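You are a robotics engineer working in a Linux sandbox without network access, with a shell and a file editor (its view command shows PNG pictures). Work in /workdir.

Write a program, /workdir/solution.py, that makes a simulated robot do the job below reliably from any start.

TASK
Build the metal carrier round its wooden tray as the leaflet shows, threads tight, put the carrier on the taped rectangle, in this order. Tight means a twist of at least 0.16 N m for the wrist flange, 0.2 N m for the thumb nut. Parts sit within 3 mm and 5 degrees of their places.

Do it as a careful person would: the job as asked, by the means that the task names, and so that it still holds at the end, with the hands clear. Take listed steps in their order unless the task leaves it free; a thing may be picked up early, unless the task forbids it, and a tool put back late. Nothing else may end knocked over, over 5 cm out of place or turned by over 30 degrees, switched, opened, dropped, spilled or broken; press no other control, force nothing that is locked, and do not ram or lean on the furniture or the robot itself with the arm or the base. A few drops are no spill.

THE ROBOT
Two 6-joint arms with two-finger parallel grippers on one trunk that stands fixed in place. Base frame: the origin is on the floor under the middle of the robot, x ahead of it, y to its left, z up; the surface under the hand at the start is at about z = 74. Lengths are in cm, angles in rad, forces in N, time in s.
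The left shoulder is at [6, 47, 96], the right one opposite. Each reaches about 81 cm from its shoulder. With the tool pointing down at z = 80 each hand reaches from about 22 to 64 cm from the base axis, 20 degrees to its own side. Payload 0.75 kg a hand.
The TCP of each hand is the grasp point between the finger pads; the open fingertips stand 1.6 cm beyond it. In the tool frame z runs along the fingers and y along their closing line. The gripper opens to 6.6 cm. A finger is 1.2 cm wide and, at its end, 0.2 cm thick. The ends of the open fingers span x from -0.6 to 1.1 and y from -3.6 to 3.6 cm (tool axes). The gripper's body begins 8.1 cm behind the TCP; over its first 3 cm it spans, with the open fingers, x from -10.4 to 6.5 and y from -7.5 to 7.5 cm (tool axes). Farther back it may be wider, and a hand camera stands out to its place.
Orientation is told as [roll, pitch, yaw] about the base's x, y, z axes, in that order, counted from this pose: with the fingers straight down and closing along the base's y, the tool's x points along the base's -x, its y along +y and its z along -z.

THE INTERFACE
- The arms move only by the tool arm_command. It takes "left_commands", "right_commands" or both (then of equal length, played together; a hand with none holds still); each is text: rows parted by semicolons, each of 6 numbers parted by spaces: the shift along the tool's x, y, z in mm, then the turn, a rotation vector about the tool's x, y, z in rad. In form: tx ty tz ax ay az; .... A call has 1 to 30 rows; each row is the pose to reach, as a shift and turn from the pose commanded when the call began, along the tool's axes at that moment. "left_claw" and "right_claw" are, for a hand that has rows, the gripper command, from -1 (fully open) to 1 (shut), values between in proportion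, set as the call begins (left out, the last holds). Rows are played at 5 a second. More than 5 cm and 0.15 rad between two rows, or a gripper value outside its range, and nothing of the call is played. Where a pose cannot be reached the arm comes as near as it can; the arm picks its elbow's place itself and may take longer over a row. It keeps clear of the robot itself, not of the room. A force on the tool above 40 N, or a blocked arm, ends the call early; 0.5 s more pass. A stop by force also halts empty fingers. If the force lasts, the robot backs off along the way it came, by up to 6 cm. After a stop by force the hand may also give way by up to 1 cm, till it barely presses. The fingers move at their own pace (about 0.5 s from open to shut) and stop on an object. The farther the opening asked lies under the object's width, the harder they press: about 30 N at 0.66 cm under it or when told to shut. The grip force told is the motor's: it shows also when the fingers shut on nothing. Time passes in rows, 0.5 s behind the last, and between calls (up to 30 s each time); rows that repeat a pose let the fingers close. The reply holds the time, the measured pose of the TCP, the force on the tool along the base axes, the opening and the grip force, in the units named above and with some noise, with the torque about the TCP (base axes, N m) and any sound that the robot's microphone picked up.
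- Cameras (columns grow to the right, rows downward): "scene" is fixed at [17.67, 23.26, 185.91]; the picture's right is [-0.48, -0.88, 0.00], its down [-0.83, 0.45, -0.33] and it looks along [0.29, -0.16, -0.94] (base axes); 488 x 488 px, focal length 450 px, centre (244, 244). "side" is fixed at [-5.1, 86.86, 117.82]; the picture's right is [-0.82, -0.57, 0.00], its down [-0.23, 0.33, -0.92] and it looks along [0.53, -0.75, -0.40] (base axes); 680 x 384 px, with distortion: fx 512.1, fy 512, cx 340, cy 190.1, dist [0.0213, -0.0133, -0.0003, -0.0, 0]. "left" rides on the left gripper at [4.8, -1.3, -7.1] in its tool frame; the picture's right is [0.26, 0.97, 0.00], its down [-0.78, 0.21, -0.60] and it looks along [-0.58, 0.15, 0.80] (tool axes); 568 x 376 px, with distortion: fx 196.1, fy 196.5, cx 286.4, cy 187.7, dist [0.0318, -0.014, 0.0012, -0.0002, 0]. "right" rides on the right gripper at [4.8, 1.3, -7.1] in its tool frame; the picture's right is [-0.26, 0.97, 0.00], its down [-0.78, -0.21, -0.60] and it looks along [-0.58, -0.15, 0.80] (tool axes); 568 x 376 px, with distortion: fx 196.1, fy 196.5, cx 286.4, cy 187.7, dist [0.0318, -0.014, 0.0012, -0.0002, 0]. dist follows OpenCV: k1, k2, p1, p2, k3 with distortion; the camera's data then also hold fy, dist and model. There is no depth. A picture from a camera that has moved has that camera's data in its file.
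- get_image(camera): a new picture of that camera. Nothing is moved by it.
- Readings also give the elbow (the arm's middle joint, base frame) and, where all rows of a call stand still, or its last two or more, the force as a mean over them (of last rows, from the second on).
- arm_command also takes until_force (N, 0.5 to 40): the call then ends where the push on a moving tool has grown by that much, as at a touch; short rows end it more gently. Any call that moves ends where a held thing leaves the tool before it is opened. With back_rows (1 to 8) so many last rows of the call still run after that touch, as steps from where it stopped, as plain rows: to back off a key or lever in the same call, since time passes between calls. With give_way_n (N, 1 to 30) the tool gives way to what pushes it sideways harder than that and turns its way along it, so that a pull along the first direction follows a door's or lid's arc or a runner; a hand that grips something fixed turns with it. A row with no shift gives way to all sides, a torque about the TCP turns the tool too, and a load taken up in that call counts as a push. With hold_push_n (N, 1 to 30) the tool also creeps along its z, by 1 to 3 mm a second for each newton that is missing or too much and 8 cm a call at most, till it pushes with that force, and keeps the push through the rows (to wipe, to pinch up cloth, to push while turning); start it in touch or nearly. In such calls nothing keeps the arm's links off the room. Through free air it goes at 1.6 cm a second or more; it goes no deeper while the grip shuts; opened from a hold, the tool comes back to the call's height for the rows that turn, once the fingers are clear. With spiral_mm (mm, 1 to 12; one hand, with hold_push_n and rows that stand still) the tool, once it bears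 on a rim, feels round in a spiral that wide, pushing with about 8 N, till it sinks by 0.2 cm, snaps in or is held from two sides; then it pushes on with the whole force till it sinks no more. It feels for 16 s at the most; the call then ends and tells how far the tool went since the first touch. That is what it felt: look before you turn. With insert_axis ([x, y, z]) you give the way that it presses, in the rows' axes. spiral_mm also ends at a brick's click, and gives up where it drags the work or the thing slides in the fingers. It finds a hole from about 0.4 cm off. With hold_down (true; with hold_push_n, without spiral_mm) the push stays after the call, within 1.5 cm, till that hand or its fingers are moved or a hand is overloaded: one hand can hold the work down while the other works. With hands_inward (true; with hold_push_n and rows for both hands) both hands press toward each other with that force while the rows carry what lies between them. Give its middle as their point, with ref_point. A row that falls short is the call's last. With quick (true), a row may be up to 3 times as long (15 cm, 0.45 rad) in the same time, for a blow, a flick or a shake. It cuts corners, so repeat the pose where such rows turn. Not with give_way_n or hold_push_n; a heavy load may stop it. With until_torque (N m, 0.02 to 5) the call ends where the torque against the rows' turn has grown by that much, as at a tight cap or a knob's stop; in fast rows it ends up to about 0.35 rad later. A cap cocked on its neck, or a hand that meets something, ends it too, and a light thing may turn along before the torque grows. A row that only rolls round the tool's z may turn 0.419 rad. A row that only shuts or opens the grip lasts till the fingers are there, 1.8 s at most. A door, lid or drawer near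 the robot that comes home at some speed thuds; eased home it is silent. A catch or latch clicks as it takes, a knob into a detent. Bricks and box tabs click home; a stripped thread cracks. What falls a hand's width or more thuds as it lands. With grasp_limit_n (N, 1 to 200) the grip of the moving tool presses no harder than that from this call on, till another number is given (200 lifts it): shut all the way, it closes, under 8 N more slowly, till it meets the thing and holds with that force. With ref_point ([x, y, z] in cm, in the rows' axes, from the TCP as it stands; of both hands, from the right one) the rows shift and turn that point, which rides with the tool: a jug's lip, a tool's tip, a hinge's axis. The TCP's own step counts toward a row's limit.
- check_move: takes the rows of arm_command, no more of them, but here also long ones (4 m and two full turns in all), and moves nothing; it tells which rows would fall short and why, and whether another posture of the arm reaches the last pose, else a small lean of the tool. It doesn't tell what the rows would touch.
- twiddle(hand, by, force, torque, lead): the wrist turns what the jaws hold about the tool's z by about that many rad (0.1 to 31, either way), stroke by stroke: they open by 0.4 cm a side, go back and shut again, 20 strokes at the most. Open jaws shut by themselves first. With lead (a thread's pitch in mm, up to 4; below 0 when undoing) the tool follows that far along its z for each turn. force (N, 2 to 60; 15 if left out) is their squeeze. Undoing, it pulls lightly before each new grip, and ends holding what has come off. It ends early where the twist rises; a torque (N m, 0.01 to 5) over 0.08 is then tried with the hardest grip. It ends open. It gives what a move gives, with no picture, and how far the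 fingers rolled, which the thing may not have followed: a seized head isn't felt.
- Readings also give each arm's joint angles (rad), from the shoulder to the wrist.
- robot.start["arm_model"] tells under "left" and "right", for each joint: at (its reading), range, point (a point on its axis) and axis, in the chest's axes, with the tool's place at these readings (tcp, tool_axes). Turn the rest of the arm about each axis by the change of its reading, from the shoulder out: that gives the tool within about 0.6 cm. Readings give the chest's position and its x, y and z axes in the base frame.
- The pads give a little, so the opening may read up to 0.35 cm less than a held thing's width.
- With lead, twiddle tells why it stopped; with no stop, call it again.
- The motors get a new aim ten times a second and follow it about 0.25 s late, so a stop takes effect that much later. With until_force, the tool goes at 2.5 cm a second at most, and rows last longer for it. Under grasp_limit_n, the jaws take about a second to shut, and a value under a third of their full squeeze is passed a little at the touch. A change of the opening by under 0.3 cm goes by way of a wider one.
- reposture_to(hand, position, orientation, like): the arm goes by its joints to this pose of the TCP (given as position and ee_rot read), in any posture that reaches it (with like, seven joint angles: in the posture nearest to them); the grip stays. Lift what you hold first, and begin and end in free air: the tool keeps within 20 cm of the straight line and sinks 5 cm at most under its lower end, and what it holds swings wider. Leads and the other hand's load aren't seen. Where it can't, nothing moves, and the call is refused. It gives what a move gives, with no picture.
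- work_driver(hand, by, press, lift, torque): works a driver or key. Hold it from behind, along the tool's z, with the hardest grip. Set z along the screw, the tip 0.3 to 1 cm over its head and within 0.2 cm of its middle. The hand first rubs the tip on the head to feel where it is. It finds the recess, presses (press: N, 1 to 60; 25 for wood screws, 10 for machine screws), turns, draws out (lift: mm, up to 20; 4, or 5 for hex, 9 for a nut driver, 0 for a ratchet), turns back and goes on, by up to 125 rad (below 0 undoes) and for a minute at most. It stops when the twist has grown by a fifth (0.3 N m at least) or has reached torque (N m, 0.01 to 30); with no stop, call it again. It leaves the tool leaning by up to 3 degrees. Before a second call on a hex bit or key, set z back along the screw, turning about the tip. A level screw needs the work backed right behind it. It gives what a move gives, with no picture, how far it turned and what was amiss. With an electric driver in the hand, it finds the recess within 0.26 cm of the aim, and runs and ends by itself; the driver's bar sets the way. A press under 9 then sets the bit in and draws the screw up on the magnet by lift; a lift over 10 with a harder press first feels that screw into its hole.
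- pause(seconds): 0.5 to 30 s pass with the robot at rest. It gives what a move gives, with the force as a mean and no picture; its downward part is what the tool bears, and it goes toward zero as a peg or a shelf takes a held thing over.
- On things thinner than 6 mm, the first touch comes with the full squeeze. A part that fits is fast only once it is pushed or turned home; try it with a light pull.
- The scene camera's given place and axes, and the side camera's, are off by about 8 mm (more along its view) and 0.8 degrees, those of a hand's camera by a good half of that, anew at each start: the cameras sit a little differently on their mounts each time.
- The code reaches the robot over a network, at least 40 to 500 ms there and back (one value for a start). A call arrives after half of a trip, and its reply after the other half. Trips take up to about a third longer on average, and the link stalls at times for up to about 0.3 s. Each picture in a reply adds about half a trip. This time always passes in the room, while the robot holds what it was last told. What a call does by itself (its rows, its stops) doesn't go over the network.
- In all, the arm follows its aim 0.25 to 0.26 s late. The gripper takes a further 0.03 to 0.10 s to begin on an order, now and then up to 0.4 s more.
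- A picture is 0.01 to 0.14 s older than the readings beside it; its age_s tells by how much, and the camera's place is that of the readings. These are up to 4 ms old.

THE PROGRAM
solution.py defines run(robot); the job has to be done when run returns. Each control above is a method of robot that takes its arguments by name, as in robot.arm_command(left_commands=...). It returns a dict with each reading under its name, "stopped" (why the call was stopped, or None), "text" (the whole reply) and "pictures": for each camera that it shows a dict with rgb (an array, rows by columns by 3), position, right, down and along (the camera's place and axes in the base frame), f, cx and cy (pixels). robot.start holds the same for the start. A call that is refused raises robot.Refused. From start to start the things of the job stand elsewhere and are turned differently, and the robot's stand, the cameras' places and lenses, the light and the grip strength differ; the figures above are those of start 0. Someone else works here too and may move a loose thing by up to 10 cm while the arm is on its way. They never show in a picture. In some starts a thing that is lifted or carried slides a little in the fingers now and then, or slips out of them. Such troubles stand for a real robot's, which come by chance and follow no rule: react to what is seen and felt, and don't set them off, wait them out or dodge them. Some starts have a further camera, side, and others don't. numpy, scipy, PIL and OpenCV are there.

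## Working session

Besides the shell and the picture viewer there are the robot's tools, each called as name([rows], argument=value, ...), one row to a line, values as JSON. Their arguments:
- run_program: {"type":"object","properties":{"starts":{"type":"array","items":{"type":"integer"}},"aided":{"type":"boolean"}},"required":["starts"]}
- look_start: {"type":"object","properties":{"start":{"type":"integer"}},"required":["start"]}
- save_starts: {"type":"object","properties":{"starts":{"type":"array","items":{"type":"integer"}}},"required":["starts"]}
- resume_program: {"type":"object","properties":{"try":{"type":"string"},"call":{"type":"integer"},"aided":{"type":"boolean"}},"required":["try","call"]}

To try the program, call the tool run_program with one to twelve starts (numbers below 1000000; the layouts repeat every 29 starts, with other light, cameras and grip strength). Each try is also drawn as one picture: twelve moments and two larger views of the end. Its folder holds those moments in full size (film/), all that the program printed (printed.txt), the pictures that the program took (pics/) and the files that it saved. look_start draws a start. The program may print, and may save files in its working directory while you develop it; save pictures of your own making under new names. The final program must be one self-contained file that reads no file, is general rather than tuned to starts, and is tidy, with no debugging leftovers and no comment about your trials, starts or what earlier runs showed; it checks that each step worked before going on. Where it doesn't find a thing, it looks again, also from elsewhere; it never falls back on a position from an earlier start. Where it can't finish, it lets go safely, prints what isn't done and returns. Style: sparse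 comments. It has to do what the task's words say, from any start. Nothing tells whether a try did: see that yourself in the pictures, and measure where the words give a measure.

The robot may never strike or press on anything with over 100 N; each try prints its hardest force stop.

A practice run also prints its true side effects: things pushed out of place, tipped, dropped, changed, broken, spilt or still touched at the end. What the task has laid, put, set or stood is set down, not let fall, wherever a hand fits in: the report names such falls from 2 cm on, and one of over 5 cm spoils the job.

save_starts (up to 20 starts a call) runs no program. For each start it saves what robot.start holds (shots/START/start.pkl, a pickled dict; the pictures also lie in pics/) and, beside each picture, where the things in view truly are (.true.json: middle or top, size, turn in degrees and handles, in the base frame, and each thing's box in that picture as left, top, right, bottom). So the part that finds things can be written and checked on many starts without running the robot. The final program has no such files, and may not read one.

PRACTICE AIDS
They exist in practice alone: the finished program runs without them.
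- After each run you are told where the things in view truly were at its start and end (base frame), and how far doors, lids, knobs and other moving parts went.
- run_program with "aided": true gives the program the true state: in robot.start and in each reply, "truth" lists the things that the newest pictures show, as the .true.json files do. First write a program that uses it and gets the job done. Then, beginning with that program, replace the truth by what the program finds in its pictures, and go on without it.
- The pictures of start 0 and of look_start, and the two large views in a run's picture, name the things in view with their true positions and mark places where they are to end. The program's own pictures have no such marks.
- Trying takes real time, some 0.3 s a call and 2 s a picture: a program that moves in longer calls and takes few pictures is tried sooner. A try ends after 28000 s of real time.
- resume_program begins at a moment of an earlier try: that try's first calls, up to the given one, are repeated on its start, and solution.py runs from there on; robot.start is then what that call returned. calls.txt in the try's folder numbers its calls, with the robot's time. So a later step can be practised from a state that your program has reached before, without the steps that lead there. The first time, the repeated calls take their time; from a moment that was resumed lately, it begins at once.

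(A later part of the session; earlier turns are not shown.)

```bash
cd /workdir && cat src/f_arm.py src/g_plan.py
```

```text
# ---------------------------------------------------------------- the arms

LOW = vec(-1.7, -1.2, 0.55, -1.6, 0.14, -2.93)
HIGH = vec(1.9, 1.15, 2.7, 1.6, 1.95, 2.93)
OPEN = 6.6


class Arm(Eye):
    """An arm with its hand camera; x[:6] are the errors of its joint readings."""
    DOUBT = vec(0.012, 0.012, 0.015, 0.05, 0.05, 0.08, 0.4, 0.45, 0.45, 0.006, 0.006, 0.006)

    def __init__(self, robot, name):
        self.robot, self.name = robot, name
        self.read(robot.start)
        self.stick, self.unsure = np.zeros(6), spread(*[0] * 6, 0.0005, 0.002, *[0.001] * 4)
        self.guess_aim(chain(name, self.q + self.lead(self.q, 0))[0], 0.15)
        picture = robot.start["pictures"].get(name) or robot.get_image(camera=name)["pictures"][name]
        super().__init__(name, self.told.inv @ View(picture).told)

    def read(self, reply):
        roll, pitch, yaw = reply[self.name + "_ee_rot"]
        self.told = Pose(reply[self.name + "_position"], Rz(yaw) @ Ry(pitch) @ Rx(roll) @ DOWN)
        self.q, self.width = joints(self.name, self.told), reply[self.name + "_gripper_width"]
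        self.reply = reply

    def angles_of(self, view):
        self.q = joints(self.name, view.told @ self.mount.inv)
        return self.q

    def camera(self, q):
        tool, axes, points = chain(self.name, q + self.x[:6])
        cam = tool @ self.mount.nudged(self.x[6:])
        return cam, np.c_[np.c_[np.cross(axes, cam.p - points), axes].T, both(tool.R)]

    @property
    def angles(self):
        return self.q + self.x[:6]

    @property
    def pose(self):
        return chain(self.name, self.angles)[0]

    def strain(self, T):
        """How awkward these tool poses are for the arm; infinite where it cannot take them."""
        q = joints(self.name, T) - self.x[:6]
        reach = stretch(self.name, T)
        reach = np.maximum(reach, np.sqrt(UPPER ** 2 + FORE ** 2 + 2 * UPPER * FORE * np.cos(q[..., 2] - CRANK)))
        cost = (np.maximum(reach - 52, 0) / 4) ** 2 + 2 * np.maximum(reach - 57, 0) ** 2 + 0.5 * q[..., 3] ** 2
        cost += (np.maximum(0.6 - q[..., 4], 0) / 0.35) ** 2 + (np.maximum(np.abs(q[..., 5]) - 2.4, 0) / 0.6) ** 2
        return np.where(np.all((q > LOW) & (q < HIGH), -1) & (reach < 59.3), cost, np.inf)

    def lead(self, q, way):
        """By how much the aims must lead the joints, against weight and friction, to move them that way."""
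        tool, _, points = chain(self.name, q)
        out = Rz(SIGN[self.name] * q[..., 0])[..., :1]
        levers = (np.stack([points[..., 2, :], points[..., 3, :], tool.p], -2) - SHOULDER[self.name]) @ out
        loads = levers[..., 0] @ np.array([(0, 0.016, -0.04, 0, 0, 0), (0, 0.016, 0.052, 0, -0.1, 0),
                                           (0, 0.009, -0.012, 0, 0.1, 0)])
        sag = vec(0, 0.6, -3, 0, 0, 0) - vec(0, 16, 2.6, 0, 1.6, 0) * loads
        stick = vec(2.4, 8.7, 4.5, 3, 4, 2.8) + vec(0, 7, 2.3, 0, 0, 0) * loads
        return (sag + way * stick) / 1000 + way * self.stick

    def guess_aim(self, aim, doubt):
        """The readings do not tell the pose last commanded, so it is estimated along with the friction."""
        self.aim = aim
        self.unsure[:6], self.unsure[:, :6] = 0, 0
        self.unsure[:6, :6] = spread(*[doubt] * 3, *[doubt / 40] * 3)

    def learn(self):
        """Takes in where the joints that moved last have stopped, with nothing in the tool's way."""
        q, way = joints(self.name, self.aim), self.way
        tool, axes, points = chain(self.name, q)
        back = np.linalg.inv(np.c_[np.cross(axes, tool.p - points), axes].T)
        H, moved = np.c_[-back, np.diag(way)], way != 0
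        S = (H @ self.unsure @ H.T + back @ spread(*[0.07] * 3, *[0.0025] * 3) @ back.T + 2e-6 * np.eye(6))[moved][:, moved]
        miss = (q - self.lead(self.q, way) - self.q)[moved]
        surprise = miss @ np.linalg.solve(S, miss)
        if surprise > 30:
            self.unsure[:6, :6] += spread(*[0.05] * 3, *[0.001] * 3)
        gain = self.unsure @ H[moved].T @ np.linalg.inv(S) / max(1, surprise / 30)
        step = gain @ miss
        self.aim, self.stick = self.aim.nudged(step[:6]), self.stick + step[6:]
        self.unsure = self.unsure - gain @ H[moved] @ self.unsure + spread(*[0.005] * 3, *[1e-4] * 3, *[1e-5] * 6)

    def play(self, aims, opening=None, **options):
        """Sends aims, as the motors read them; tells whether all of them were played."""
        if opening is not None:
            options[self.name + "_claw"] = float(np.clip(1 - 2 * opening / OPEN, -1, 1))
        for i in range(0, len(aims.p), 30):
            rel, end = self.aim.inv @ aims[i:i + 30], aims[i:i + 30][-1]
            rows = ";".join(" ".join(f"{v:.5f}" for v in row) for row in np.c_[10 * rel.p, log(rel.R)])
            self.read(self.robot.arm_command(**{self.name + "_commands": rows}, **options))
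            if "now the measured" in self.reply["text"]:
                self.guess_aim(self.told, 0.1)
                return False
            if self.reply["stopped"] or "out of reach" in self.reply["text"]:
                self.guess_aim(self.told, 0.5)
                return False
            carry = np.eye(12)
            carry[:6, :6] = lever(end.p - self.aim.p)
            self.aim, self.unsure = end, carry @ self.unsure @ carry.T
        return True

    def follow(self, legs, step=3.2, free=True, **options):
        """Goes along runs of joint angles; free says that the tool meets nothing on the way."""
        rows, last = [], joints(self.name, self.aim)
        for leg in legs:
            way = np.diff(leg, axis=0)
            way = np.sign(way) * (np.abs(way) * len(way) > 0.0008)
            q = leg[1:] - self.x[:6]
            aims = np.r_[[last], q + self.lead(q, way)]
            aims[:, 2] = np.maximum(aims[:, 2], 0.5)
            T = chain(self.name, aims)[0]
            d = T[1:].minus(T[:-1])
            pace = np.max([norm(d[:, :3], axis=1) / step, norm(d[:, 3:], axis=1) / min(0.135, 0.07 * step),
                           np.abs(np.diff(aims[:, :3], axis=0)).max(1) / min(0.1, 0.035 * step)], 0)
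            s = np.r_[0, np.cumsum(pace + 1e-9)]
            n = int(s[-1]) + 1
            marks = np.linspace(0, s[-1], n + 1)[1:]
            if n > 2:
                marks = np.interp(np.r_[np.arange(0.5, n), n], np.arange(n + 1), np.r_[0, marks])
            rows += [[np.interp(m, s, column) for column in aims.T] for m in marks]
            last = aims[-1]
        before = self.angles
        done = self.play(chain(self.name, np.array(rows + rows[-1:]))[0], **options)
        far = np.abs(leg[-1] - leg[-8:][0]) > 0.004
        self.way = way[-1] * far * done * ((self.angles - before) * way[-1] > 0.003 if len(legs) == 1 else 1)
        if free:
            self.learn()
        return done

    def straight(self, goal, start=None):
        start = start or self.pose
        d = goal.minus(start)
        count = 2 + int(norm(d[:3]) / 0.4 + norm(d[3:]) / 0.03)
        return joints(self.name, start.nudged(np.linspace(0, 1, count)[:, None] * d))

    def line(self, goal, step=1.5, **options):
        if stretch(self.name, goal) > 60:
            raise Trouble(f"the {self.name} arm does not reach far enough")
        return self.follow([self.straight(goal)], step, **options)

    def rise(self, height, step=0.8):
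        """Goes straight up, and inward as far as the arm's length demands."""
        goal = self.pose.shifted(height * EZ)
        while stretch(self.name, goal) > 59.5:
            goal = goal.shifted(0.1 * unit((SHOULDER[self.name] - goal.p) * (1, 1, 0)))
        return self.line(goal, step, free=False)

    def settle(self, goal, points=(TIP,), within=0.07, height=0.15, tries=5):
        """Corrects the pose till the given points of the tool are where the goal has them."""
        target = joints(self.name, goal)
        for i in range(tries + 1):
            miss = self.pose(points) - goal(points)
            if norm(miss[:, :2], axis=1).max() < within and np.abs(miss[:, 2]).max() < height:
                return True
            if i < tries:
                error = target - self.angles
                self.follow([np.array([self.angles, self.angles + error * (np.abs(error) > 0.0009)])], 1.5)
        return False

    def rest(self, rows=2, opening=None, **options):
        """Lets each joint rest in the middle of its friction."""
        aim = chain(self.name, self.q + self.lead(self.q, 0))[0]
        d = aim.minus(self.aim)
        n = 1 + int(norm(d[:3]) / 3 + norm(d[3:]) / 0.1)
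        return self.play(self.aim.nudged(np.minimum(np.arange(1, n + rows) / n, 1)[:, None] * d), opening, **options)

    def jaws(self, opening, rows=3, **options):
        return self.rest(rows, opening, **options)

    def twiddle(self, **options):
        self.read(self.robot.twiddle(hand=self.name, **options))
        self.guess_aim(self.told, 0.5)
        return self.reply["text"]


# ---------------------------------------------------------------- keeping clear

def box_gaps(boxes, centres, radii):
    """The least gap between balls (last two axes) and boxes given as (rotations, middles, half sizes)."""
    R, middle, half = boxes
    flat_centres = centres.reshape(-1, 3)
    lo, hi = flat_centres.min(0) - 7, flat_centres.max(0) + 7
    extent = (np.abs(R) @ half[..., None])[..., 0]
    near = np.all((middle + extent > lo) & (middle - extent < hi), 1)
    if not near.any():
        return np.full(centres.shape[:-2], 9.0)
    R, middle, half = (a[near].astype(np.float32) for a in boxes)
    local = flat_centres.astype(np.float32) @ R.transpose(1, 2, 0).reshape(3, -1)
    d = np.abs(local.reshape(-1, 3, len(R)) - np.einsum("bi,bij->jb", middle, R)) - half.T
    gap = np.sqrt(np.square(np.maximum(d, 0)).sum(1)) + np.minimum(d.max(1), 0)
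    return (gap.min(1).reshape(centres.shape[:-1]) - radii).min(-1)


def boxes_of(placed):
    """The boxes of (shape, pose) pairs."""
    placed = [(s.boxes, T) for s, T in placed if len(s.boxes)]
    return (np.concatenate([np.zeros((0, 3, 3))] + [np.tile(T.R, (len(b), 1, 1)) for b, T in placed]),
            np.concatenate([np.zeros((0, 3))] + [T(b[:, 0]) for b, T in placed]),
            np.concatenate([np.zeros((0, 3))] + [b[:, 1] for b, T in placed]))


def arm_balls(hand, q, width, load=()):
    """Centres and radii of the balls that cover forearm, hand and load at these joint angles."""
    balls = np.vstack([hand_balls(hand, round(width, 1)), *load])
    tool, _, points = chain(hand, q)
    elbow, wrist = points[..., 2:3, :], points[..., 3:4, :]
    fore = wrist + vec(0.15, 0.35, 0.55, 0.8)[:, None] * (elbow - wrist)
    return np.concatenate([tool(balls[:, :3]), fore], -2), np.r_[balls[:, 3], [3.6] * 4]


def stand_shape():
    S = Shape()
    S.bulk((-30, 17.5), (-65, 65), (40, 84))
    for s in SIDES:
        S.bulk((-4, 15), (s * 37, s * 57), (84, 100))
    return S


def route(hand, start, goal, room, margin):
    """Joint angles to go by from start to goal; room(q) gives the gap to everything."""
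    weights = vec(50, 50, 35, 14, 18, 9)
    ends = np.array([start, goal])
    tight = room(ends) - 0.15

    def clear(q):
        away = norm((q[:, None] - ends) * weights, axis=2)
        return room(q) >= np.minimum((tight + slope * away).min(1), margin * min(1, 0.6 + 5 * slope))

    def run(a, b):
        return np.linspace(a, b, 3 + int(norm((b - a) * weights) / 1.6))

    tools = chain(hand, ends)[0][:, None]
    steps = np.r_[grid([0], [0], (2, 5, 9, 13, 17, 21, 26)), grid((-9, 0, 9), (-9, 0, 9), (1.5, 10, 20))]
    ladder = Pose(tools.p + steps @ Rz(tools.yaw[:, 0]).swapaxes(1, 2), tools.R)
    ladder = joints(hand, ladder[stretch(hand, ladder) < 58.5])
    ladder = ladder[np.all((ladder > LOW) & (ladder < HIGH), 1)]
    for count, wide, slope in ((0, 0, 0.12), (20, 0.6, 0.12), (50, 1.0, 0.05), (150, 1.4, 0.02)):
        nodes = start + np.clip(rng.uniform(-0.35, 1.35, (count, 1)), 0, 1) * (goal - start)
        d = wide * rng.normal(size=(count, 6)) * (0.15, 0.3, 0.2, 0.1, 0.08, 0.3) * rng.uniform(0.2, 1.3, (count, 1))
        d[:, 1] = -np.abs(d[:, 1])
        d[:, 4] -= (d[:, 1] + d[:, 2]) * np.cos(nodes[:, 3])
        nodes = np.r_[ladder, np.clip(nodes + d, np.minimum(LOW + 0.1, ends.min(0)), np.maximum(HIGH - 0.1, ends.max(0)))]
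        nodes = np.r_[ends, nodes[clear(nodes)]] if count else ends
        cost, good = norm((nodes[:, None] - nodes) * weights, axis=2) + 5, set()
        for _ in range(2 + 5 * count):
            before = dijkstra(cost, indices=1, return_predecessors=True)[1]
            if before[0] < 0:
                break
            path = [0]
            while path[-1] != 1:
                path.append(before[path[-1]])
            for a, b in zip(path, path[1:]):
                if (a, b) not in good and not clear(run(nodes[a], nodes[b])).all():
                    cost[a, b] = cost[b, a] = 0
                    break
                good.add((a, b))
            else:
                return [run(nodes[a], nodes[b]) for a, b in zip(path, path[1:])]
    return None
```

```bash
cd /workdir && cat src/h_bench.py
```

```text
# ---------------------------------------------------------------- finding things

IN_GROOVE = spread(0.12, 0.1, 0.03, 0.001, 0.008, 0.018)


class Bench:
    """The things on the table, and what the cameras tell of them."""

    def __init__(self, robot):
        self.robot, self.sightings, self.mistakes = robot, [], []
        self.left, self.right = self.arms = [Arm(robot, name) for name in SHOULDER]
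        self.scene = Eye("scene", View(robot.start["pictures"]["scene"]).told)
        self.things, self.stand, self.table = [], stand_shape(), np.zeros((0, 2))
        self.parked = set()

        def make(name, shape, period, count=1):
            made = [Thing(name, shape, period) for _ in range(count)]
            self.things += made
            return made if count > 1 else made[0]

        self.leaflet = make("leaflet", leaflet_shape(), 2 * PI)
        self.tape = make("rectangle", tape_shape(), PI)
        self.carrier = make("carrier", carrier_shape(), 2 * PI)
        self.tray = make("tray", tray_shape(), PI)
        self.pad = make("pad", pad_shape(), PI)
        self.rack = make("rack", rack_shape(), PI)
        self.head = make("head", head_shape(), PI)
        self.flange = make("flange", flange_shape(), 0)
        self.nuts = make("nut", nut_shape(), 0, 2)
        self.couplers = make("coupler", coupler_shape(), 0, 2)
        self.cartridges = make("cartridge", cartridge_shape(), 2 * PI, 5)
        self.plates = make("plate", plate_shape(), PI, 2)
        for i, cartridge in enumerate(self.cartridges):
            cartridge.ride(self.pad, Pose((0, PITCH * (i - 2), 1.37)), IN_GROOVE)
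        for side, plate in zip(SIDES, self.plates):
            plate.ride(self.rack, Pose((2.5 * side, 0, 1)), spread(0.05, 0.25, 0.03, 0.003, 0.02, 0.01))

    def placed(self, *but):
        return [t for t in self.things if t.known and not any(t.on(b) for b in but)]

    @contextlib.contextmanager
    def supposing(self, *built):
        """Takes (thing, seat) pairs as built in; this and all that is done to the things is undone afterwards."""
        saved = [(t, dict(vars(t))) for t in self.things]
        for thing, seat in built:
            thing.ride(seat.base, seat.rel, seat.play)
        try:
            yield
        finally:
            for thing, state in saved:
                vars(thing).update(state)

    def picture(self, eye):
        view = View(self.robot.get_image(camera=eye.name)["pictures"][eye.name])
        view.eye, view.q = eye, eye.angles_of(view)
        return view

    def screens(self, view, cam, pose, radius, *but):
        """What may hide a thing of that size and pose, in the camera's frame."""
        out, back, to = [], cam.inv, pose.p - cam.p
        for arm in self.arms:
            if arm is view.eye or arm not in self.parked:
                out.append(((finger_shape if arm is view.eye else hand_shape)(round(arm.width, 1)), back @ arm.pose, 0.12))
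        for t in self.placed():
            d = t.pose.p - cam.p
            gap = norm(d - np.clip(d @ to / (to @ to), 0, 1) * to)
            if t not in but and len(t.shape.solids) and gap < radius + t.radius:
                out.append((t.shape, back @ t.pose, 0.06))
        return out

    def fit(self, view, thing, pose, cov, whole=False):
        """Fits a thing near a pose with that covariance; whole takes in what rides on it."""
        cam, J = view.eye.camera(view.q)
        riders = [t for t in self.things if t.base is thing]
        shape = thing.shape
        if whole and riders:
            shape = Shape().add(shape, Pose())
            shape.spots = thing.shape.spots
            for t in riders:
                shape.add(t.shape, t.rel)
        J = lever(pose.p - cam.p) @ J
        if thing.base is view.eye:
            J[:, :6] = 0
        doubt = 2 * J @ view.eye.cov @ J.T + spread(0.03, 0.03, 0.05, 0.002, 0.002, 0.002)
        others = self.screens(view, cam, pose, thing.radius, thing, *riders)
        others += [(t.shape, cam.inv @ pose @ t.rel, 0.06) for t in riders if not whole]
        fit = Fit(view, shape, cam.inv @ pose, turned(cov + doubt, cam.R.T), others)
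        fit.pose, fit.doubt = cam @ fit.rel, doubt
        return fit

    def record(self, view, mark, fit):
        self.sightings.append(Sighting(view, mark, fit))
        recent = [s for s in self.sightings[:-90] if s.mark is None or any(t.mark is s.mark for t in self.things)]
        self.sightings = recent + self.sightings[-90:]
        adjust([*self.arms, self.scene], self.sightings)

    def candidates(self, view, thing, around=None):
        """Fits at the places whose colours suit the thing best."""
        cam = view.eye.camera(view.q)[0]
        step = 0.5 if thing.period == 0 else 1.3
        xy = grid(np.arange(16, 100, step), np.arange(-85, 80, step))
        if around is not None:
            xy = xy[norm(xy - around[:2], axis=1) < 14]
        at = np.c_[xy, np.full(len(xy), TABLE + 0.5)]
        at = at[view.inside(view.project(cam.inv(at)), -20 * (thing.period > 0)) & (cam.inv(at)[:, 2] > 5)]
        taken = boxes_of((t.shape, t.pose) for t in self.placed(thing))
        at = at[box_gaps(taken, at[:, None], 0) > 0.4] if len(at) else at
        if not len(at):
            return []
        maps = view.soften("colours", max(1, round(0.5 * step * view.f[0] / np.median(norm(at - cam.p, axis=1)))))
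        yaws = np.arange(0, max(thing.period, 0.1) - 0.01, PI / 18)
        scores = np.array([tint(view, thing.shape.spots, cam.inv @ flat(*at.T[:2], yaw), maps) for yaw in yaws]).ravel()
        tried = np.c_[np.tile(at[:, :2], (len(yaws), 1)), np.repeat(yaws, len(at))]
        best = np.argsort(-scores)[:3000]
        best = best[peaks(tried[best] * (1, 1, 8), scores[best], 3.0, 5)]
        cov = spread(0.8 * step, 0.8 * step, 0.01, 0.001, 0.001, 0.08 if thing.period else 0.001)
        return [self.fit(view, thing, flat(*tried[i]), cov, True) for i in best if scores[i] > 0.55]

    def hunt(self, view, thing, around=None, ease=0.0):
        """Looks for a thing all over a picture, or round a point."""
        need = (1.75 if thing.period == 0 else 1.45) - ease
        fits = [f for f in self.candidates(view, thing, around) if f.part > 0.35 and f.share + f.tint > need
                and f.share > 0.65 - ease and all(norm(f.pose.p - p) > 2.5 for t, p in self.mistakes if t is thing)]
        if fits:
            fit = max(fits, key=lambda f: f.score)
            thing.stand(fit.pose)
            self.record(view, thing.mark, fit)
        return bool(fits)

    def spot(self, view, thing, wide=(1, 5), least=0.15):
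        """Fits a thing that should be about where it was, and moves it there; None where it does not show."""
        if thing.base is None:
            known = thing.mark.cov
            loose = spread(0.25, 0.25, 0.004, 0.0004, 0.0004, 0.02 if thing.period else 0.0002)
        else:
            known, loose = np.zeros((6, 6)), turned(thing.play, thing.base.pose.R)
        for k in wide:
            fit = self.fit(view, thing, thing.pose, known + k * k * loose)
            if fit.part < (least if k == wide[0] else max(least, 0.12)):
                return None
            if fit.share > 0.55 and fit.share + 0.4 * fit.tint > 0.85 and fit.off < 5:
                break
        else:
            return None
        if thing.base is None:
            d = fit.pose.minus(thing.pose) * (1, 1, 0, 0, 0, thing.period > 0)
            if d @ np.linalg.solve(known + fit.doubt + spread(0.07, 0.07, 1, 1, 1, 0.006), d) > 25:
                thing.stand(fit.pose)
            self.record(view, thing.mark, fit)
            reconcile([thing], [view], [(view, thing, fit)])
        else:
            thing.put(fit.pose)
        return fit

    def measure(self, views, *things):
        """Measures things anew, along with what they ride on."""
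        stack = list(dict.fromkeys(t for thing in things for t in thing.stack))
        fits = [(view, t, self.spot(view, t, (1.5, 4) if t.base else (1, 5), 0.04)) for view in views for t in stack]
        fits = [triple for triple in fits if triple[2]]
        reconcile(stack, views, fits)
        for thing in things:
            if all(t is not thing for _, t, _ in fits):
                raise Unseen(thing)

    def spot_fingers(self, view):
        arm = view.eye
        cam, J = arm.camera(view.q)
        J = both(cam.R.T) @ lever(arm.pose.p - cam.p) @ J[:, 6:]
        cov = J @ arm.cov[6:, 6:] @ J.T + spread(0.03, 0.03, 0.03, 0.001, 0.001, 0.001)
        fit = Fit(view, finger_shape(round(arm.width, 2)), cam.inv @ arm.pose, cov)
        if fit.share > 0.45:
            self.record(view, None, fit)

    def other(self, arm):
        return next(a for a in self.arms if a is not arm)

    def room(self, arm, *but, width=None):
        """A function of joint angles: the gap between the arm and everything but these things.

        With a width it is for an empty hand opened so far, and the other arm is taken to be out of the way.
        """
        boxes = boxes_of([(self.stand, Pose())] + [(t.shape, t.pose) for t in self.placed(arm, *but)])
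        balls = []
        if width is None:
            width = arm.width
            balls = [np.c_[(arm.pose.inv @ t.pose)(t.shape.balls()[:, :3]), t.shape.balls()[:, 3]]
                     for t in self.placed() if t.on(arm)]
            centres, radii = arm_balls(self.other(arm).name, self.other(arm).angles, OPEN)
            big = radii > 1.2
            cubes = np.tile(I3, (big.sum(), 1, 1)), centres[big], radii[big, None] + 2 * np.ones(3)
            boxes = [np.concatenate(pair) for pair in zip(boxes, cubes)]

        def gaps(q):
            out = [np.zeros(0)]
            for i in range(0, len(q), 24):
                centres, radii = arm_balls(arm.name, q[i:i + 24], width, balls)
                out.append(np.minimum(box_gaps(boxes, centres, radii), (centres[..., 2] - radii).min(-1) - TABLE))
            return np.concatenate(out)
        return gaps

    def margin(self, arm):
        J = arm.camera(arm.q)[1][:3]
        return 1.5 + min(3.5, 2 * np.sqrt(np.trace(J @ arm.cov @ J.T)))

    def go(self, arm, goal, step=3.2):
        """Takes the tool to a pose by a free way."""
        self.parked.discard(arm)
        for _ in range(3):
            legs = route(arm.name, arm.angles, joints(arm.name, goal), self.room(arm), self.margin(arm))
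            if legs is None:
                raise Trouble(f"the {arm.name} arm has no free way")
            if arm.follow(legs, step):
                return
            self.check_hold(arm)
            step = 0.5 * step
        raise Trouble(f"the {arm.name} arm is held up")

    def travel(self, arm, goal):
        if self.other(arm) not in self.parked and not self.holding(self.other(arm)):
            self.park(self.other(arm))
        self.go(arm, goal, 2.4 if self.holding(arm) else 3.2)

    def holding(self, arm):
        return next((t for t in self.things if t.base is arm), None)

    def check_hold(self, arm):
        thing = self.holding(arm)
        if thing and arm.width < 0.6 * arm.grip.width:
            thing.lose()
            raise Trouble(f"the {thing.name} has slipped out")

    def best(self, arm, poses, cost, gap):
        """Index of the cheapest of the tool poses that the arm can take with that gap to everything, or None."""
        cost = cost + arm.strain(poses)
        order = np.argsort(cost)[:np.isfinite(cost).sum()]
        room = self.room(arm)
        for i in range(0, len(order), 24):
            some = order[i:i + 24]
            free = some[room(joints(arm.name, poses[some])) > gap]
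            if len(free):
                return free[0]
        return None

    def way(self, arm, poses):
        return norm((joints(arm.name, poses) - arm.angles) * (1.5, 1.5, 1, 0.6, 0.6, 0.5), axis=-1)

    def vantages(self, arm, point, near, far, count=1500, slant=0.3):
        """Tool poses from which the hand's camera has a point in plain view."""
        lean = rng.normal(size=(count, 3)) * (slant, slant, 0) * rng.uniform(0, 1.3, (count, 1))
        R = exp(lean) @ Rz(rng.uniform(-PI, PI, count)) @ DOWN
        sight = unit(np.c_[rng.uniform(-0.25, 0.25, count), rng.uniform(-0.55, -0.2, count), np.ones(count)])
        held = arm.mount(sight * rng.uniform(near, far, (count, 1)))
        return Pose(point - (R @ held[..., None])[..., 0], R)

    def park(self, arm, turn=0):
        """Folds the arm to where it hides little of the table from the scene camera."""
        az, radius, z = grid(-SIGN[arm.name] * np.linspace(-0.7, 0.9, 9), (21, 26), (97, 104)).T
        poses = Pose(np.c_[6 + radius * np.cos(az), SHOULDER[arm.name][1] + radius * np.sin(az), z], Rz(az) @ DOWN)
        q = joints(arm.name, poses)
        centres = np.concatenate([arm_balls(arm.name, q, OPEN)[0][:, -15:], chain(arm.name, q)[2][:, 2:4]], 1)
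        eye = self.scene.mount.p
        shade = eye + (centres - eye) * (eye[2] - TABLE) / np.maximum(eye[2] - centres[..., 2:], 1)
        cost = (ramp(shade[..., 0], 14, 26) * ramp(shade[..., 0], 95, 80) * ramp(np.abs(shade[..., 1]), 68, 52)).sum(1)
        cost = cost + 3 * ramp(np.abs(poses.p[:, 1]), 47, 33) + turn * rng.uniform(0, 30, len(q))
        i = self.best(arm, poses, cost + 0.3 * self.way(arm, poses), 3.0)
        if i is not None and self.way(arm, poses[i]) > 0.1:
            self.go(arm, poses[i])
        self.parked.add(arm)

    def outline(self, view):
        """Adds what the picture shows of the table's top."""
        xy = grid(np.arange(16, 100, 0.5), np.arange(-90, 90, 0.5))
        uv = view.project(view.eye.camera(view.q)[0].inv(np.c_[xy, np.full(len(xy), TABLE)]))
        green = (view.pick(view.colours, GROUND, uv, 0) > 0.8).astype(np.uint8).reshape(-1, 360)
        green = cv2.morphologyEx(green, cv2.MORPH_OPEN, np.ones((7, 7), np.uint8))
        pts = np.r_[self.table, xy[green.ravel() > 0]]
        if len(pts) > 50:
            self.table = pts[ConvexHull(pts).vertices]

    def inland(self, xy):
        """How far points lie within the table's edge."""
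        sides = ConvexHull(self.table).equations
        return -(xy[..., :2] @ sides[:, :2].T + sides[:, 2]).max(-1)

    def missing(self):
        return [t for t in self.things if t.base is None and t.mark is None]

    def survey(self):
        """Finds all that is missing in the scene picture, with the arms out of the way."""
        for turn in range(3):
            if self.missing():
                for arm in self.arms:
                    self.park(arm, turn)
                view = self.picture(self.scene)
                for ease in (0.0, 0.1 * turn + 0.1):
                    for thing in self.missing():
                        self.hunt(view, thing, ease=ease)
                self.outline(view)

    def calibrate(self, arm, views=7):
        """Looks at the large things from many sides, to learn the errors of the arm's readings."""
        large = [t for t in (self.carrier, self.tray, self.head, self.rack) if t.mark]
        good = 0
        for i in range(2 * views):
            far = norm([(t.pose.p - SHOULDER[arm.name])[:2] for t in large], axis=1)
            target = large[np.argmin(far + rng.uniform(0, 25, len(large)) * (i > 0) - 20 * (np.arange(len(large)) == 0))]
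            poses = self.vantages(arm, target.pose.p + EZ, 24, 38, 600)
            poses = poses[np.isfinite(arm.strain(poses))]
            news = [np.linalg.slogdet(np.eye(6) + np.diag([400] * 3 + [2e5] * 3) @ J @ arm.cov @ J.T)[1]
                    for J in (arm.camera(q)[1] for q in joints(arm.name, poses))]
            k = self.best(arm, poses, 1.5 * self.way(arm, poses) - 2 * np.array(news), self.margin(arm) + 1)
            if k is None:
                continue
            self.travel(arm, poses[k])
            view = self.picture(arm)
            if good < 3:
                self.spot_fingers(view)
            if self.spot(view, target, least=0.3):
                good += 1
                for thing in (self.tape, self.flange, *large, *self.nuts):
                    if thing is not target and thing.mark and norm(thing.pose.p - arm.pose.p) < 32:
                        self.spot(view, thing, (1,), 0.4)
            if good == views:
                return
        raise Trouble(f"the {arm.name} camera does not make out the parts")

    def approach(self, point, near, far, arms, slant=0.3, rate=lambda sights: 4 * (1 - sights[:, 2])):
        """Brings the camera of one of the arms to where it sees a point well; rate judges the lines of sight."""
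        for more, arm in itertools.product((0, 10), arms):
            poses = self.vantages(arm, point, near + more, far + more, int(5000 * slant), slant)
            eyes = poses(arm.mount.p)
            cost = self.way(arm, poses) + rate(unit(eyes - point))
            screens = [(t.shape, t.pose) for t in self.placed() if t.radius > 5 and 2 < norm((t.pose.p - point)[:2]) < 30]
            for shape, pose in screens + [(hand_shape(OPEN), self.other(arm).pose)] * bool(self.holding(self.other(arm))):
                cost += 6 * shape.hides(pose.inv(point + 3 * EZ), pose.inv(eyes), 0.3)
            k = self.best(arm, poses, cost, self.margin(arm) + 0.5)
            if k is not None:
                self.travel(arm, poses[k])
                return arm
        return None

    def look(self, point, near=16, far=26):
        """A picture of a point from the hand that gets there more easily, or None."""
        arms = sorted(self.arms, key=lambda a: norm(point - SHOULDER[a.name]) + 10 * (a in self.parked))
        arm = self.approach(point, near, far, [a for a in arms if not self.holding(a)])
        return arm and self.picture(arm)

    def confirm(self, thing):
        """Tells whether a close look shows a thing where it is thought to be."""
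        for _ in range(2):
            view = self.look(thing.pose.p + EZ, 14 + thing.radius, 22 + thing.radius)
            if view and self.spot(view, thing, least=0.25):
                return True
        return False

    def search(self, thing):
        """Views that may show a thing: round its last place, from the scene camera, then all over the table."""
        for _ in range(2 * (thing.last is not None)):
            yield self.look(np.r_[thing.last[:2] + rng.normal(size=2), TABLE], 24, 34)
        for turn in range(2):
            for arm in self.arms:
                self.park(arm, turn)
            yield self.picture(self.scene)
        for x, y in grid((46, 28, 64), (0, 26, 52, -26, -52)):
            yield self.look(vec(x, y, TABLE), 28, 38)

    def find(self, thing):
        for ease in (0.0, 0.15):
            for view in filter(None, self.search(thing)):
                if self.hunt(view, thing, ease=ease):
                    if self.confirm(thing):
                        return
                    self.mistakes.append((thing, thing.pose.p))
                    thing.mark = None
        raise Trouble(f"the {thing.name} is nowhere to be seen")
```

```bash
cd /workdir && cat src/i_hands.py src/j_carrier.py
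```

```text
# ---------------------------------------------------------------- taking and putting

class Grips:
    """Ways to hold a thing: tool poses in its frame that bring a point of the pads to one of the given points.

    Shut with a skew on a flat thing, the pads bring it into line with them once it is free: that is held.
    """

    def __init__(self, points, yaws, leans, width, gape, above, pad, skews=(0,), askew=20.0, extra=0.0, press=0.0):
        k, yaw, lean, self.skew = grid(range(len(points)), yaws, np.radians(leans), np.radians(skews)).T
        points, canted = np.array(points, float)[k.astype(int)], Rz(yaw) @ Rx(self.skew)
        points[:, 2] += np.maximum((TIP[2] - pad[2]) * (np.cos(lean) - 1) + 0.46 * np.abs(np.sin(lean)), 0)
        self.pose, self.held = (Pose(points - R @ pad, R) for R in (canted @ Ry(lean) @ DOWN, Rz(yaw) @ Ry(lean) @ DOWN))
        self.up, self.cost = canted[:, :, 2], extra + 2 * lean ** 2 + askew * np.abs(self.skew)
        self.width, self.gape, self.above, self.pad, self.press = width, gape, above, pad, press

    def __getitem__(self, i):
        some = copy.copy(self)
        for name in ("pose", "held", "up", "cost", "skew"):
            setattr(some, name, getattr(self, name)[i])
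        return some

    def over(self, pose, height):
        return pose @ self.pose.shifted(height * self.up)


ENDS, ACROSS, ROUND = (0, PI), (-PI / 2, PI / 2), np.arange(24) * PI / 12
LEANS, FAR = np.arange(-45, 46, 15), (-30, -15, 15, 25, 35, 42, 48, 54, 59)
HANDLES = Grips(grid((-HANDLE, HANDLE), (0, -2, 2), [HANDLE_Z]), ACROSS, LEANS[1:-1], 0.95, 3.0, 2.2, vec(0.3, 0, 0.3),
                np.outer(SIDES, (7, 18, 28, 37, 46, 55)).ravel(), 1.0)
HANDLES.cost += 0.5 * np.abs(HANDLES.pose(HANDLES.pad)[:, 1])
PLATES = Grips(grid([0], (-2.8, -1.9, 1.9, 2.8), [14.15]), ACROSS, LEANS, 0.38, 2.2, 2.1, vec(0.43, 0, 0.65),
               (0, -6, 6, -12, 12, -18, 18, -24, 24, -29, 29))
PLATES.cost += np.abs(PLATES.pose(PLATES.pad)[:, 1]) * np.where(PLATES.skew, 1.5, 0.3)
GRIPS = {
    "carrier": HANDLES[HANDLES.up[:, 0] * HANDLES.pose.p[:, 0] > 0],
    "tray": Grips([(0, s * 8.745, 1.63) for s in SIDES], ENDS, LEANS, 0.35, 1.4, 1.4, vec(0.43, 0, 1.1)),
    "cartridge": Grips([(x, 0, -0.08) for x in (-0.8, -2, -3.2, 0.2)], ENDS, LEANS, 1.85, 2.9, 1.6, vec(0.43, 0, 1.3),
                       (0, -6, 6), 40.0, press=0.15),
    "plate": PLATES,
    "head": Grips([(0, 0, 2.0)], ENDS, LEANS, 3.55, 5.2, 3.2, vec(0.43, 0, 0.7)),
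    "nut": Grips([(0, 0, 1.0)], ROUND, [0], 2.45, 3.8, 1.6, vec(0, 0, 0.85)),
    "flange": Grips([(0, 0, 3.1)], ROUND, [0], 4.1, 5.6, 2.1, vec(0, 0, 0.3)),
    "coupler": Grips([(0, 0, 1.8)], ROUND, [0], 1.45, 3.0, 2.5, vec(0.3, 0, 0.5)),
}
FETCHING = {
    "head": Grips([(0, 0, 4.0)], ROUND, FAR[2:], 0.55, 2.0, 1.5, vec(0.43, 0, 1.1), extra=8),
    "nut": Grips([(0, 0, 1.0)], ROUND, FAR, 2.45, 3.8, 1.6, vec(0.43, 0, 1.1)),
    "flange": Grips([(0, 0, 3.1)], ROUND, FAR, 4.1, 5.6, 1.9, vec(0.43, 0, 0.8)),
    "coupler": Grips([(0, 0, z) for z in (2.0, 2.6)], ROUND, FAR, 1.4, 3.0, 1.9, vec(0.43, 0, 0.9)),
}
IN_HAND = spread(0.1, 0.05, 0.1, 0.01, 0.02, 0.01)


def variants(thing):
    """The turns about the upright that leave a thing as it is."""
    return Pose(R=Rz(np.arange(0, 2 * PI - 0.01, thing.period or PI / 12)))


class Hands(Bench):
    """Picks things up, sets them down, and passes them over the table from arm to arm."""

    def effort(self, arm, poses, height):
        return np.maximum(arm.strain(poses), arm.strain(poses.shifted(height * EZ)))

    def passable(self, arm, room, poses, way):
        """Which tool poses the hand can come to from that far off."""
        free, way = np.ones(len(poses.p), bool), way + 0 * poses.p
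        for share in (0, 0.4, 1):
            free[free] = room(joints(arm.name, poses[free].shifted(share * way[free]))) > -0.03
        return free

    def usable(self, arm, thing, grips, pose):
        """Those of the grips by which an arm can take a thing at that pose, the cheapest first."""
        grips, height = grips[:], grips.above + 1
        grips.cost = grips.cost + self.effort(arm, pose @ grips.pose, height)
        grips = grips[np.argsort(grips.cost)[:min(160, np.isfinite(grips.cost).sum())]]
        room = self.room(arm, *[thing] * (thing is not self.carrier), width=grips.gape)
        return grips[self.passable(arm, room, pose @ grips.pose, height * grips.up @ pose.R.T)]

    def landing(self, arm, thing, grips, targets, height, gape):
        """Cost, grip and target of the cheapest way to put a thing, held by one of the grips, at one of the targets."""
        k, g = grid(range(len(targets.p)), range(len(grips.cost))).T.astype(int)
        poses = targets[k] @ grips.held[g]
        cost = grips.cost[g] + self.effort(arm, poses, height)
        order = np.argsort(cost)[:np.isfinite(cost).sum()]
        room = self.room(arm, thing, width=gape - 0.35)
        for some in np.split(order, range(24, len(order), 24)):
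            for i in some[self.passable(arm, room, poses[some], height * EZ)]:
                return cost[i], grips[g[i]], k[i]
        return np.inf, None, None

    def come_to(self, arm, thing, grip):
        """Brings the open fingers round a thing."""
        if abs(arm.width - grip.gape) > 0.2:
            arm.jaws(grip.gape)
        self.travel(arm, grip.over(thing.pose, grip.above + 1))
        for _ in range(3):
            self.measure([self.picture(arm)], thing)
            goal, over = (grip.over(thing.pose, height) for height in (0, grip.above))
            if not np.isfinite(arm.strain(goal)) or self.room(arm, thing, width=grip.gape)(joints(arm.name, goal)[None]) < -0.3:
                raise Trouble(f"the {thing.name} has to be taken another way")
            near = norm((arm.pose.p - over.p)[:2]) < 0.5 + norm(grip.up[:2])
            arm.line(over, 0.8)
            if near:
                break
        arm.settle(over, within=0.17, height=0.4, tries=2)
        if not arm.line(goal, 0.6, free=False) or arm.pose.p[2] > goal.p[2] + 0.4:
            raise Trouble(f"the fingers do not get round the {thing.name}")
        arm.settle(goal, within=0.12, height=0.12, tries=3)
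        if grip.press:
            arm.line(arm.pose.shifted(-grip.press * EZ), 0.3, free=False)

    def grasp(self, arm, thing, grip):
        self.come_to(arm, thing, grip)
        gently = grip.skew and thing in self.plates
        arm.jaws(0, 8 if gently else 5, grasp_limit_n=8 if gently else 200)
        if not -0.35 < arm.width - grip.width < 0.3 + 2 * abs(grip.skew) * bool(gently):
            raise Trouble(f"the fingers miss the {thing.name}")
        arm.grip = grip

    def take(self, arm, thing, grip, lift=3.0):
        self.grasp(arm, thing, grip)
        thing.origin = copy.copy(thing)
        rel = grip.held.inv if grip.skew else arm.pose.inv @ thing.pose
        rel = rel.shifted(-rel(grip.held(grip.pad))[1] * EY)
        swing = lever(rel.p - grip.pad)
        thing.ride(arm, rel, swing @ IN_HAND @ swing.T * (1 if thing.period else 0.3))
        arm.rise(lift, 0.5)
        if grip.skew:
            arm.jaws(0, 4, grasp_limit_n=200)
        self.check_hold(arm)
        self.measure([self.picture(arm)], thing)

    def let_go(self, arm, opening, height):
        arm.jaws(opening, 4, grasp_limit_n=200)
        arm.rise(height)

    def set_down(self, arm, target):
        thing = self.holding(arm)
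        self.travel(arm, (target @ thing.rel.inv).shifted(2.2 * EZ))
        self.check_hold(arm)
        self.measure([self.picture(arm)], thing)
        goal = target @ thing.rel.inv
        arm.line(goal.shifted(0.8 * EZ), 0.8)
        arm.line(goal.shifted(-0.25 * EZ), 0.35, free=False)
        thing.stand(thing.pose)
        self.let_go(arm, arm.grip.gape, arm.grip.above + 1)
        self.measure([self.picture(arm)], thing)

    def free_spots(self, thing, keep_out=()):
        """Poses at which a thing would stand clear of the table's edge, of the other things and of these shapes."""
        lo, hi = self.table.min(0), self.table.max(0)
        at = grid(np.arange(lo[0], hi[0], 2.0), np.arange(lo[1], hi[1], 2.0), np.arange(0, thing.period or 0.1, PI / 12))
        at = at[np.min([norm(at[:, :2] - s[:2], axis=1) for s in SHOULDER.values()], 0) < 66]
        x, y = thing.shape.boxes[0, 1, :2]
        line, spots = np.linspace((y - x, 0, 1), (x - y, 0, 1), 1 + int(x - y)), flat(*at.T)
        spots = spots[self.inland(spots(line)).min(1) > y + 1.5]
        boxes = boxes_of([(t.shape, t.pose) for t in self.placed(thing, *self.arms)] + list(keep_out))
        return spots[np.concatenate([box_gaps(boxes, spots[i:i + 300](line), y) for i in range(0, len(spots.p), 300)]) > 2.3]

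    def relay(self, thing, taker, suits=lambda pose: True, keep_out=()):
        """Moves a thing over the table to where the taker gets it best, or else nearer to that arm."""
        spots, turns = self.free_spots(thing, keep_out), variants(thing)[::1 if thing.period else 2]
        spots = spots[norm((spots.p - SHOULDER[taker.name])[:, :2], axis=1) < 74]
        worth = np.min([g.cost + taker.strain(spots @ g.pose) for g in GRIPS[thing.name][::1 if thing.period else 6]], 0)
        worth = np.minimum(worth + 0.02 * norm(spots.p - thing.pose.p, axis=1), norm(spots.p - SHOULDER[taker.name], axis=1) / 3)
        plans = []
        for arm, kind in itertools.product(self.arms, (GRIPS, FETCHING)):
            grips = self.usable(arm, thing, kind[thing.name], thing.pose) if thing.name in kind else ()
            if not thing.period:
                grips = grips[np.sort(np.unique(grips.held.R[:, 2].round(2), axis=0, return_index=True)[1])]
            near = np.flatnonzero(norm((spots.p - SHOULDER[arm.name])[:, :2], axis=1) < 73)
            near = near[np.argsort(worth[near])[:700]]
            for grip in grips[:6]:
                cost = worth[near] + 0.4 * (grip.cost + arm.strain(spots[near][:, None] @ turns @ grip.held).min(1))
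                plans += [(c, i, arm, grip) for c, i in zip(cost, near) if c < np.inf]
        tried, chosen = [], None
        for _, i, arm, grip in sorted(plans, key=lambda plan: plan[0]):
            key = np.r_[spots.p[i, :2], 8 * spots[i].yaw, 9 * (arm is taker), 9 * grip.held.R[2]]
            if tried and norm(key - tried, axis=1).min() < 3.5:
                continue
            tried.append(key)
            k = self.landing(arm, thing, grip[None], spots[i] @ turns, 2.5, grip.gape)[2]
            if k is not None and suits(spots[i]):
                chosen = arm, grip, spots[i] @ turns[k]
                break
            if k is not None and not chosen and norm(spots.p[i] - thing.pose.p) > 6:
                chosen = arm, grip, spots[i] @ turns[k]
            if len(tried) > (80 if chosen else 400):
                break
        if not chosen:
            raise Trouble(f"the {thing.name} cannot be fetched")
        arm, grip, target = chosen
        self.take(arm, thing, grip)
        self.set_down(arm, target)


# ---------------------------------------------------------------- sliding the carrier

FOOT = np.array([(-10.6, -9.4), (-4, -10.8), (4, -10.8), (10.6, -9.4), (10.6, -5), (13.6, -4.5), (13.6, 4.5), (10.6, 5),
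                 (10.6, 9.4), (-10.6, 9.4), (-10.6, 5), (-13.6, 4.5), (-13.6, -4.5), (-10.6, -5)])
FOOT = np.r_[np.linspace(FOOT, np.roll(FOOT, 1, 0), 4, endpoint=False).reshape(-1, 2), grid((-5, 5), (-5, 5))]
FOOT = np.c_[FOOT, np.full(len(FOOT), 0.2)]


def glide(*poses):
    """Table poses in small steps from one of these to the next."""
    out = [np.r_[poses[0].p[:2], poses[0].yaw][None]]
    for pose in poses[1:]:
        last = out[-1][-1]
        d = np.r_[pose.p[:2] - last[:2], wrap(pose.yaw - last[2])]
        out.append(np.linspace(last, last + d, 2 + int(norm(d * (1, 1, 13)) / 0.7))[1:])
    return flat(*np.vstack(out).T)


def trail(start, goal, side, bow):
    """Table poses along a curve on which the carrier follows the handle on that side like a trailer."""
    t = np.linspace(0, 1, 90)[:, None]
    pull = side * norm(goal.p - start.p) / 3
    a, b, c, d = start.p, start.p + bow[0] * pull * start.R[:, 0], goal.p - bow[1] * pull * goal.R[:, 0], goal.p
    at = (1 - t) ** 3 * a + 3 * t * (1 - t) ** 2 * b + 3 * t * t * (1 - t) * c + t ** 3 * d
    heading = side * ((1 - t) ** 2 * (b - a) + 2 * t * (1 - t) * (c - b) + t * t * (d - c))
    return flat(*at.T[:2], np.arctan2(heading[:, 1], heading[:, 0]))


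class Mover(Hands):
    """Slides the carrier over the table by its handles."""

    def loose(self):
        return [t for t in (self.head, self.flange, *self.nuts, *self.couplers) if t.mark]

    def berth(self, poses):
        """The gap between the carrier at these poses and the table's edge or the things that stay where they are."""
        boxes = boxes_of((t.shape, t.pose) for t in self.placed(self.carrier, *self.arms, *self.loose()))
        gaps = [box_gaps(boxes, poses[i:i + 200](FOOT), 0) for i in range(0, len(poses.p), 200)]
        return np.minimum(np.concatenate(gaps), self.inland(poses.p) - 10.5)

    def course(self, goal, tries=1):
        """Of so many free paths for the carrier the one with the least in its way, or None."""
        start, paths = self.carrier.pose, []
        need = min(1.5, self.berth(start[None])[0] - 0.2, self.berth(goal[None])[0] - 0.2)
        for wide in np.linspace(0, 9, 30):
            middle = start.nudged(0.5 * goal.minus(start) + wide * rng.normal(size=6) * (1, 1, 0, 0, 0, 0.04))
            path = glide(start, middle, goal)
            if len(paths) < tries and self.berth(path).min() > need:
                paths.append(path)
        return min(paths, key=lambda path: len(path.p) + 25 * len(self.in_way(path)), default=None)

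    def in_way(self, path):
        boxes = boxes_of((self.carrier.shape, pose) for pose in path[::3])
        return [t for t in self.loose() if box_gaps(boxes, t.pose(t.shape.balls()[:, :3]), t.shape.balls()[:, 3]) < 1.2]

    def towing(self, path, side=0):
        """The arm and grip that take the carrier farthest along a path, and through how many of its poses."""
        plans = []
        for arm in self.arms:
            grips = self.usable(arm, self.carrier, GRIPS["carrier"], path[0])
            for grip in grips[side * grips.pose.p[:, 0] >= 0]:
                cost = grip.cost + arm.strain(path @ grip.pose)
                n = np.argmax(np.r_[cost, np.inf] > max(7, cost[0] + 1))
                plans.append((cost[:n].max() - 30 * n / len(cost), n, arm, grip))
        best = None
        for score, n, arm, grip in sorted(plans, key=lambda plan: plan[0])[:40]:
            if best and best[0] <= score:
                break
            gaps = self.room(arm, self.carrier, width=grip.gape)(joints(arm.name, path[:n] @ grip.pose))
            free = np.argmax(np.r_[gaps, -9] < min(0.8, gaps[0] - 0.2))
            score += 30 * (n - free) / len(path.p)
            if free >= min(5, len(path.p)) and not (best and best[0] <= score):
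                best = score, arm, grip, free
        return best and best[1:]

    def drag(self, path, side=0, within=0.6):
        """Slides the carrier along a path for as far as one grip takes it and it keeps to the path."""
        carrier = self.carrier
        plan = self.towing(path, side) or self.towing(path)
        if not plan:
            raise Trouble("neither hand gets at the carrier's handles")
        arm, grip, n = plan
        self.grasp(arm, carrier, grip)
        rel, handle = carrier.pose.inv @ arm.pose, grip.pose(grip.pad)

        def pull(poses):
            done = arm.follow([np.r_[[arm.angles], joints(arm.name, poses @ rel)]], 0.7, free=False)
            carrier.stand(arm.pose @ rel.inv, 0.6, 0.06)
            self.measure([self.picture(arm)], carrier)
            return done and arm.width > 0.5 and norm(arm.pose(grip.pad) - carrier.pose(handle)) < 1.5

        try:
            for i in range(1, n, 20):
                stretch_of = path[i:min(i + 20, n)]
                if not pull(stretch_of) or norm(carrier.pose.minus(stretch_of[-1]) * (1, 1, 0, 0, 0, 13)) > 3.5:
                    return
            lead = np.zeros(3)
            for _ in range(4 * (n == len(path.p))):
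                miss = (path[-1](handle) - carrier.pose(handle)) * (1, 1, 0)
                lead = lead + 0.8 * miss
                if norm(miss) < within or not pull(glide(carrier.pose, path[-1].shifted(lead))[1:]):
                    return
        finally:
            arm.rest()
            arm.jaws(grip.gape, 4)
            arm.line(arm.pose.shifted((grip.above + 0.5) * carrier.pose.R @ grip.up), 0.8, free=False)

    def review(self):
        """Makes sure from above that the loose things still are where they were."""
        for arm in self.arms:
            self.park(arm)
        view = self.picture(self.scene)
        for thing in [t for t in (self.carrier, self.tray, *self.loose()) if t.mark]:
            fit = self.fit(view, thing, thing.pose, thing.mark.cov + spread(0.3, 0.3, 0.01, 0.001, 0.001, 0.01), True)
            if (fit.part < 0.3 or fit.share + fit.tint < 1.4) and not self.confirm(thing):
                thing.lose()
                self.find(thing)

    def shift_carrier(self, goal):
        path = None
        for _ in range(12):
            if norm(goal.minus(self.carrier.pose) * (1, 1, 0, 0, 0, 13)) < 1.6:
                return
            self.review()
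            path = path or self.course(goal, 12)
            if path is None:
                raise Trouble("the carrier has no free way")
            blocking = self.in_way(path)
            for thing in blocking:
                self.relay(thing, self.builder, keep_out=[(self.carrier.shape, pose) for pose in path[::4]])
            if not blocking:
                self.drag(path)
                path = None
        raise Trouble("the carrier does not get to its place")

    def station(self, cost, suits):
        """The cheapest free place for the carrier that suits; cost rates an array of poses."""
        now = self.carrier.pose
        spots = flat(*grid(np.arange(26, 66, 1.5), np.arange(-45, 46, 1.5), now.yaw + np.arange(-7, 8) * PI / 12).T)
        price = cost(spots) + 0.03 * norm(spots.p - now.p, axis=1) + 0.8 * np.abs(wrap(spots.yaw - now.yaw))
        order = np.argsort(price)[:min(9000, np.isfinite(price).sum())]
        spots, price = spots[order], price[order]
        gap = self.berth(spots)
        price = np.where(gap > 1.2, price + np.maximum(3.5 - gap, 0), np.inf)
        for i in peaks(np.c_[spots.p, 12 * spots.R[:, :2, 0]], -price, 2.5, 60):
            if self.course(spots[i]) is not None:
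                with self.supposing():
                    for thing in self.in_way(spots[i][None]):
                        thing.lose()
                    self.carrier.stand(spots[i])
                    if suits():
                        return spots[i]
        raise Trouble("there is no place to build the carrier")

    def deliver(self):
        """Slides the carrier onto the middle of the rectangle."""
        carrier, handles = self.carrier, vec((-HANDLE, 0, 0), (HANDLE, 0, 0))
        self.confirm(self.tape)
        for _ in range(12):
            goals = self.tape.pose @ variants(self.tape) @ Pose((0, 0.7, 0))
            start = carrier.pose
            goal = goals[np.argmax(goals.R[:, :, 0] @ start.R[:, 0])]
            misses = norm((goal(handles) - start(handles))[:, :2], axis=1)
            if misses.max() < 0.3:
                return
            path, side = glide(start, goal), SIDES[misses.argmax()]
            if norm(goal.p - start.p) > 12:
                side = np.sign((goal.p - start.p) @ goal.R[:, 0])
                paths = [trail(start, goal, side, bow) for bow in grid((1, 0.7, 0.45), (1, 1.4))]
                path = max(paths, key=lambda poses: min(self.berth(poses).min(), 1))
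                if self.berth(path).min() < 0:
                    path, side = self.course(goal), 0
            self.drag(path, side, 0.12)
            view = self.look(carrier.pose.p + 6 * EZ, 30, 38) if norm(goal.p - carrier.pose.p) < 6 else None
            if view:
                self.spot(view, self.tape)
                self.measure([view], carrier)
        raise Trouble("the carrier does not come to rest on the rectangle")
```

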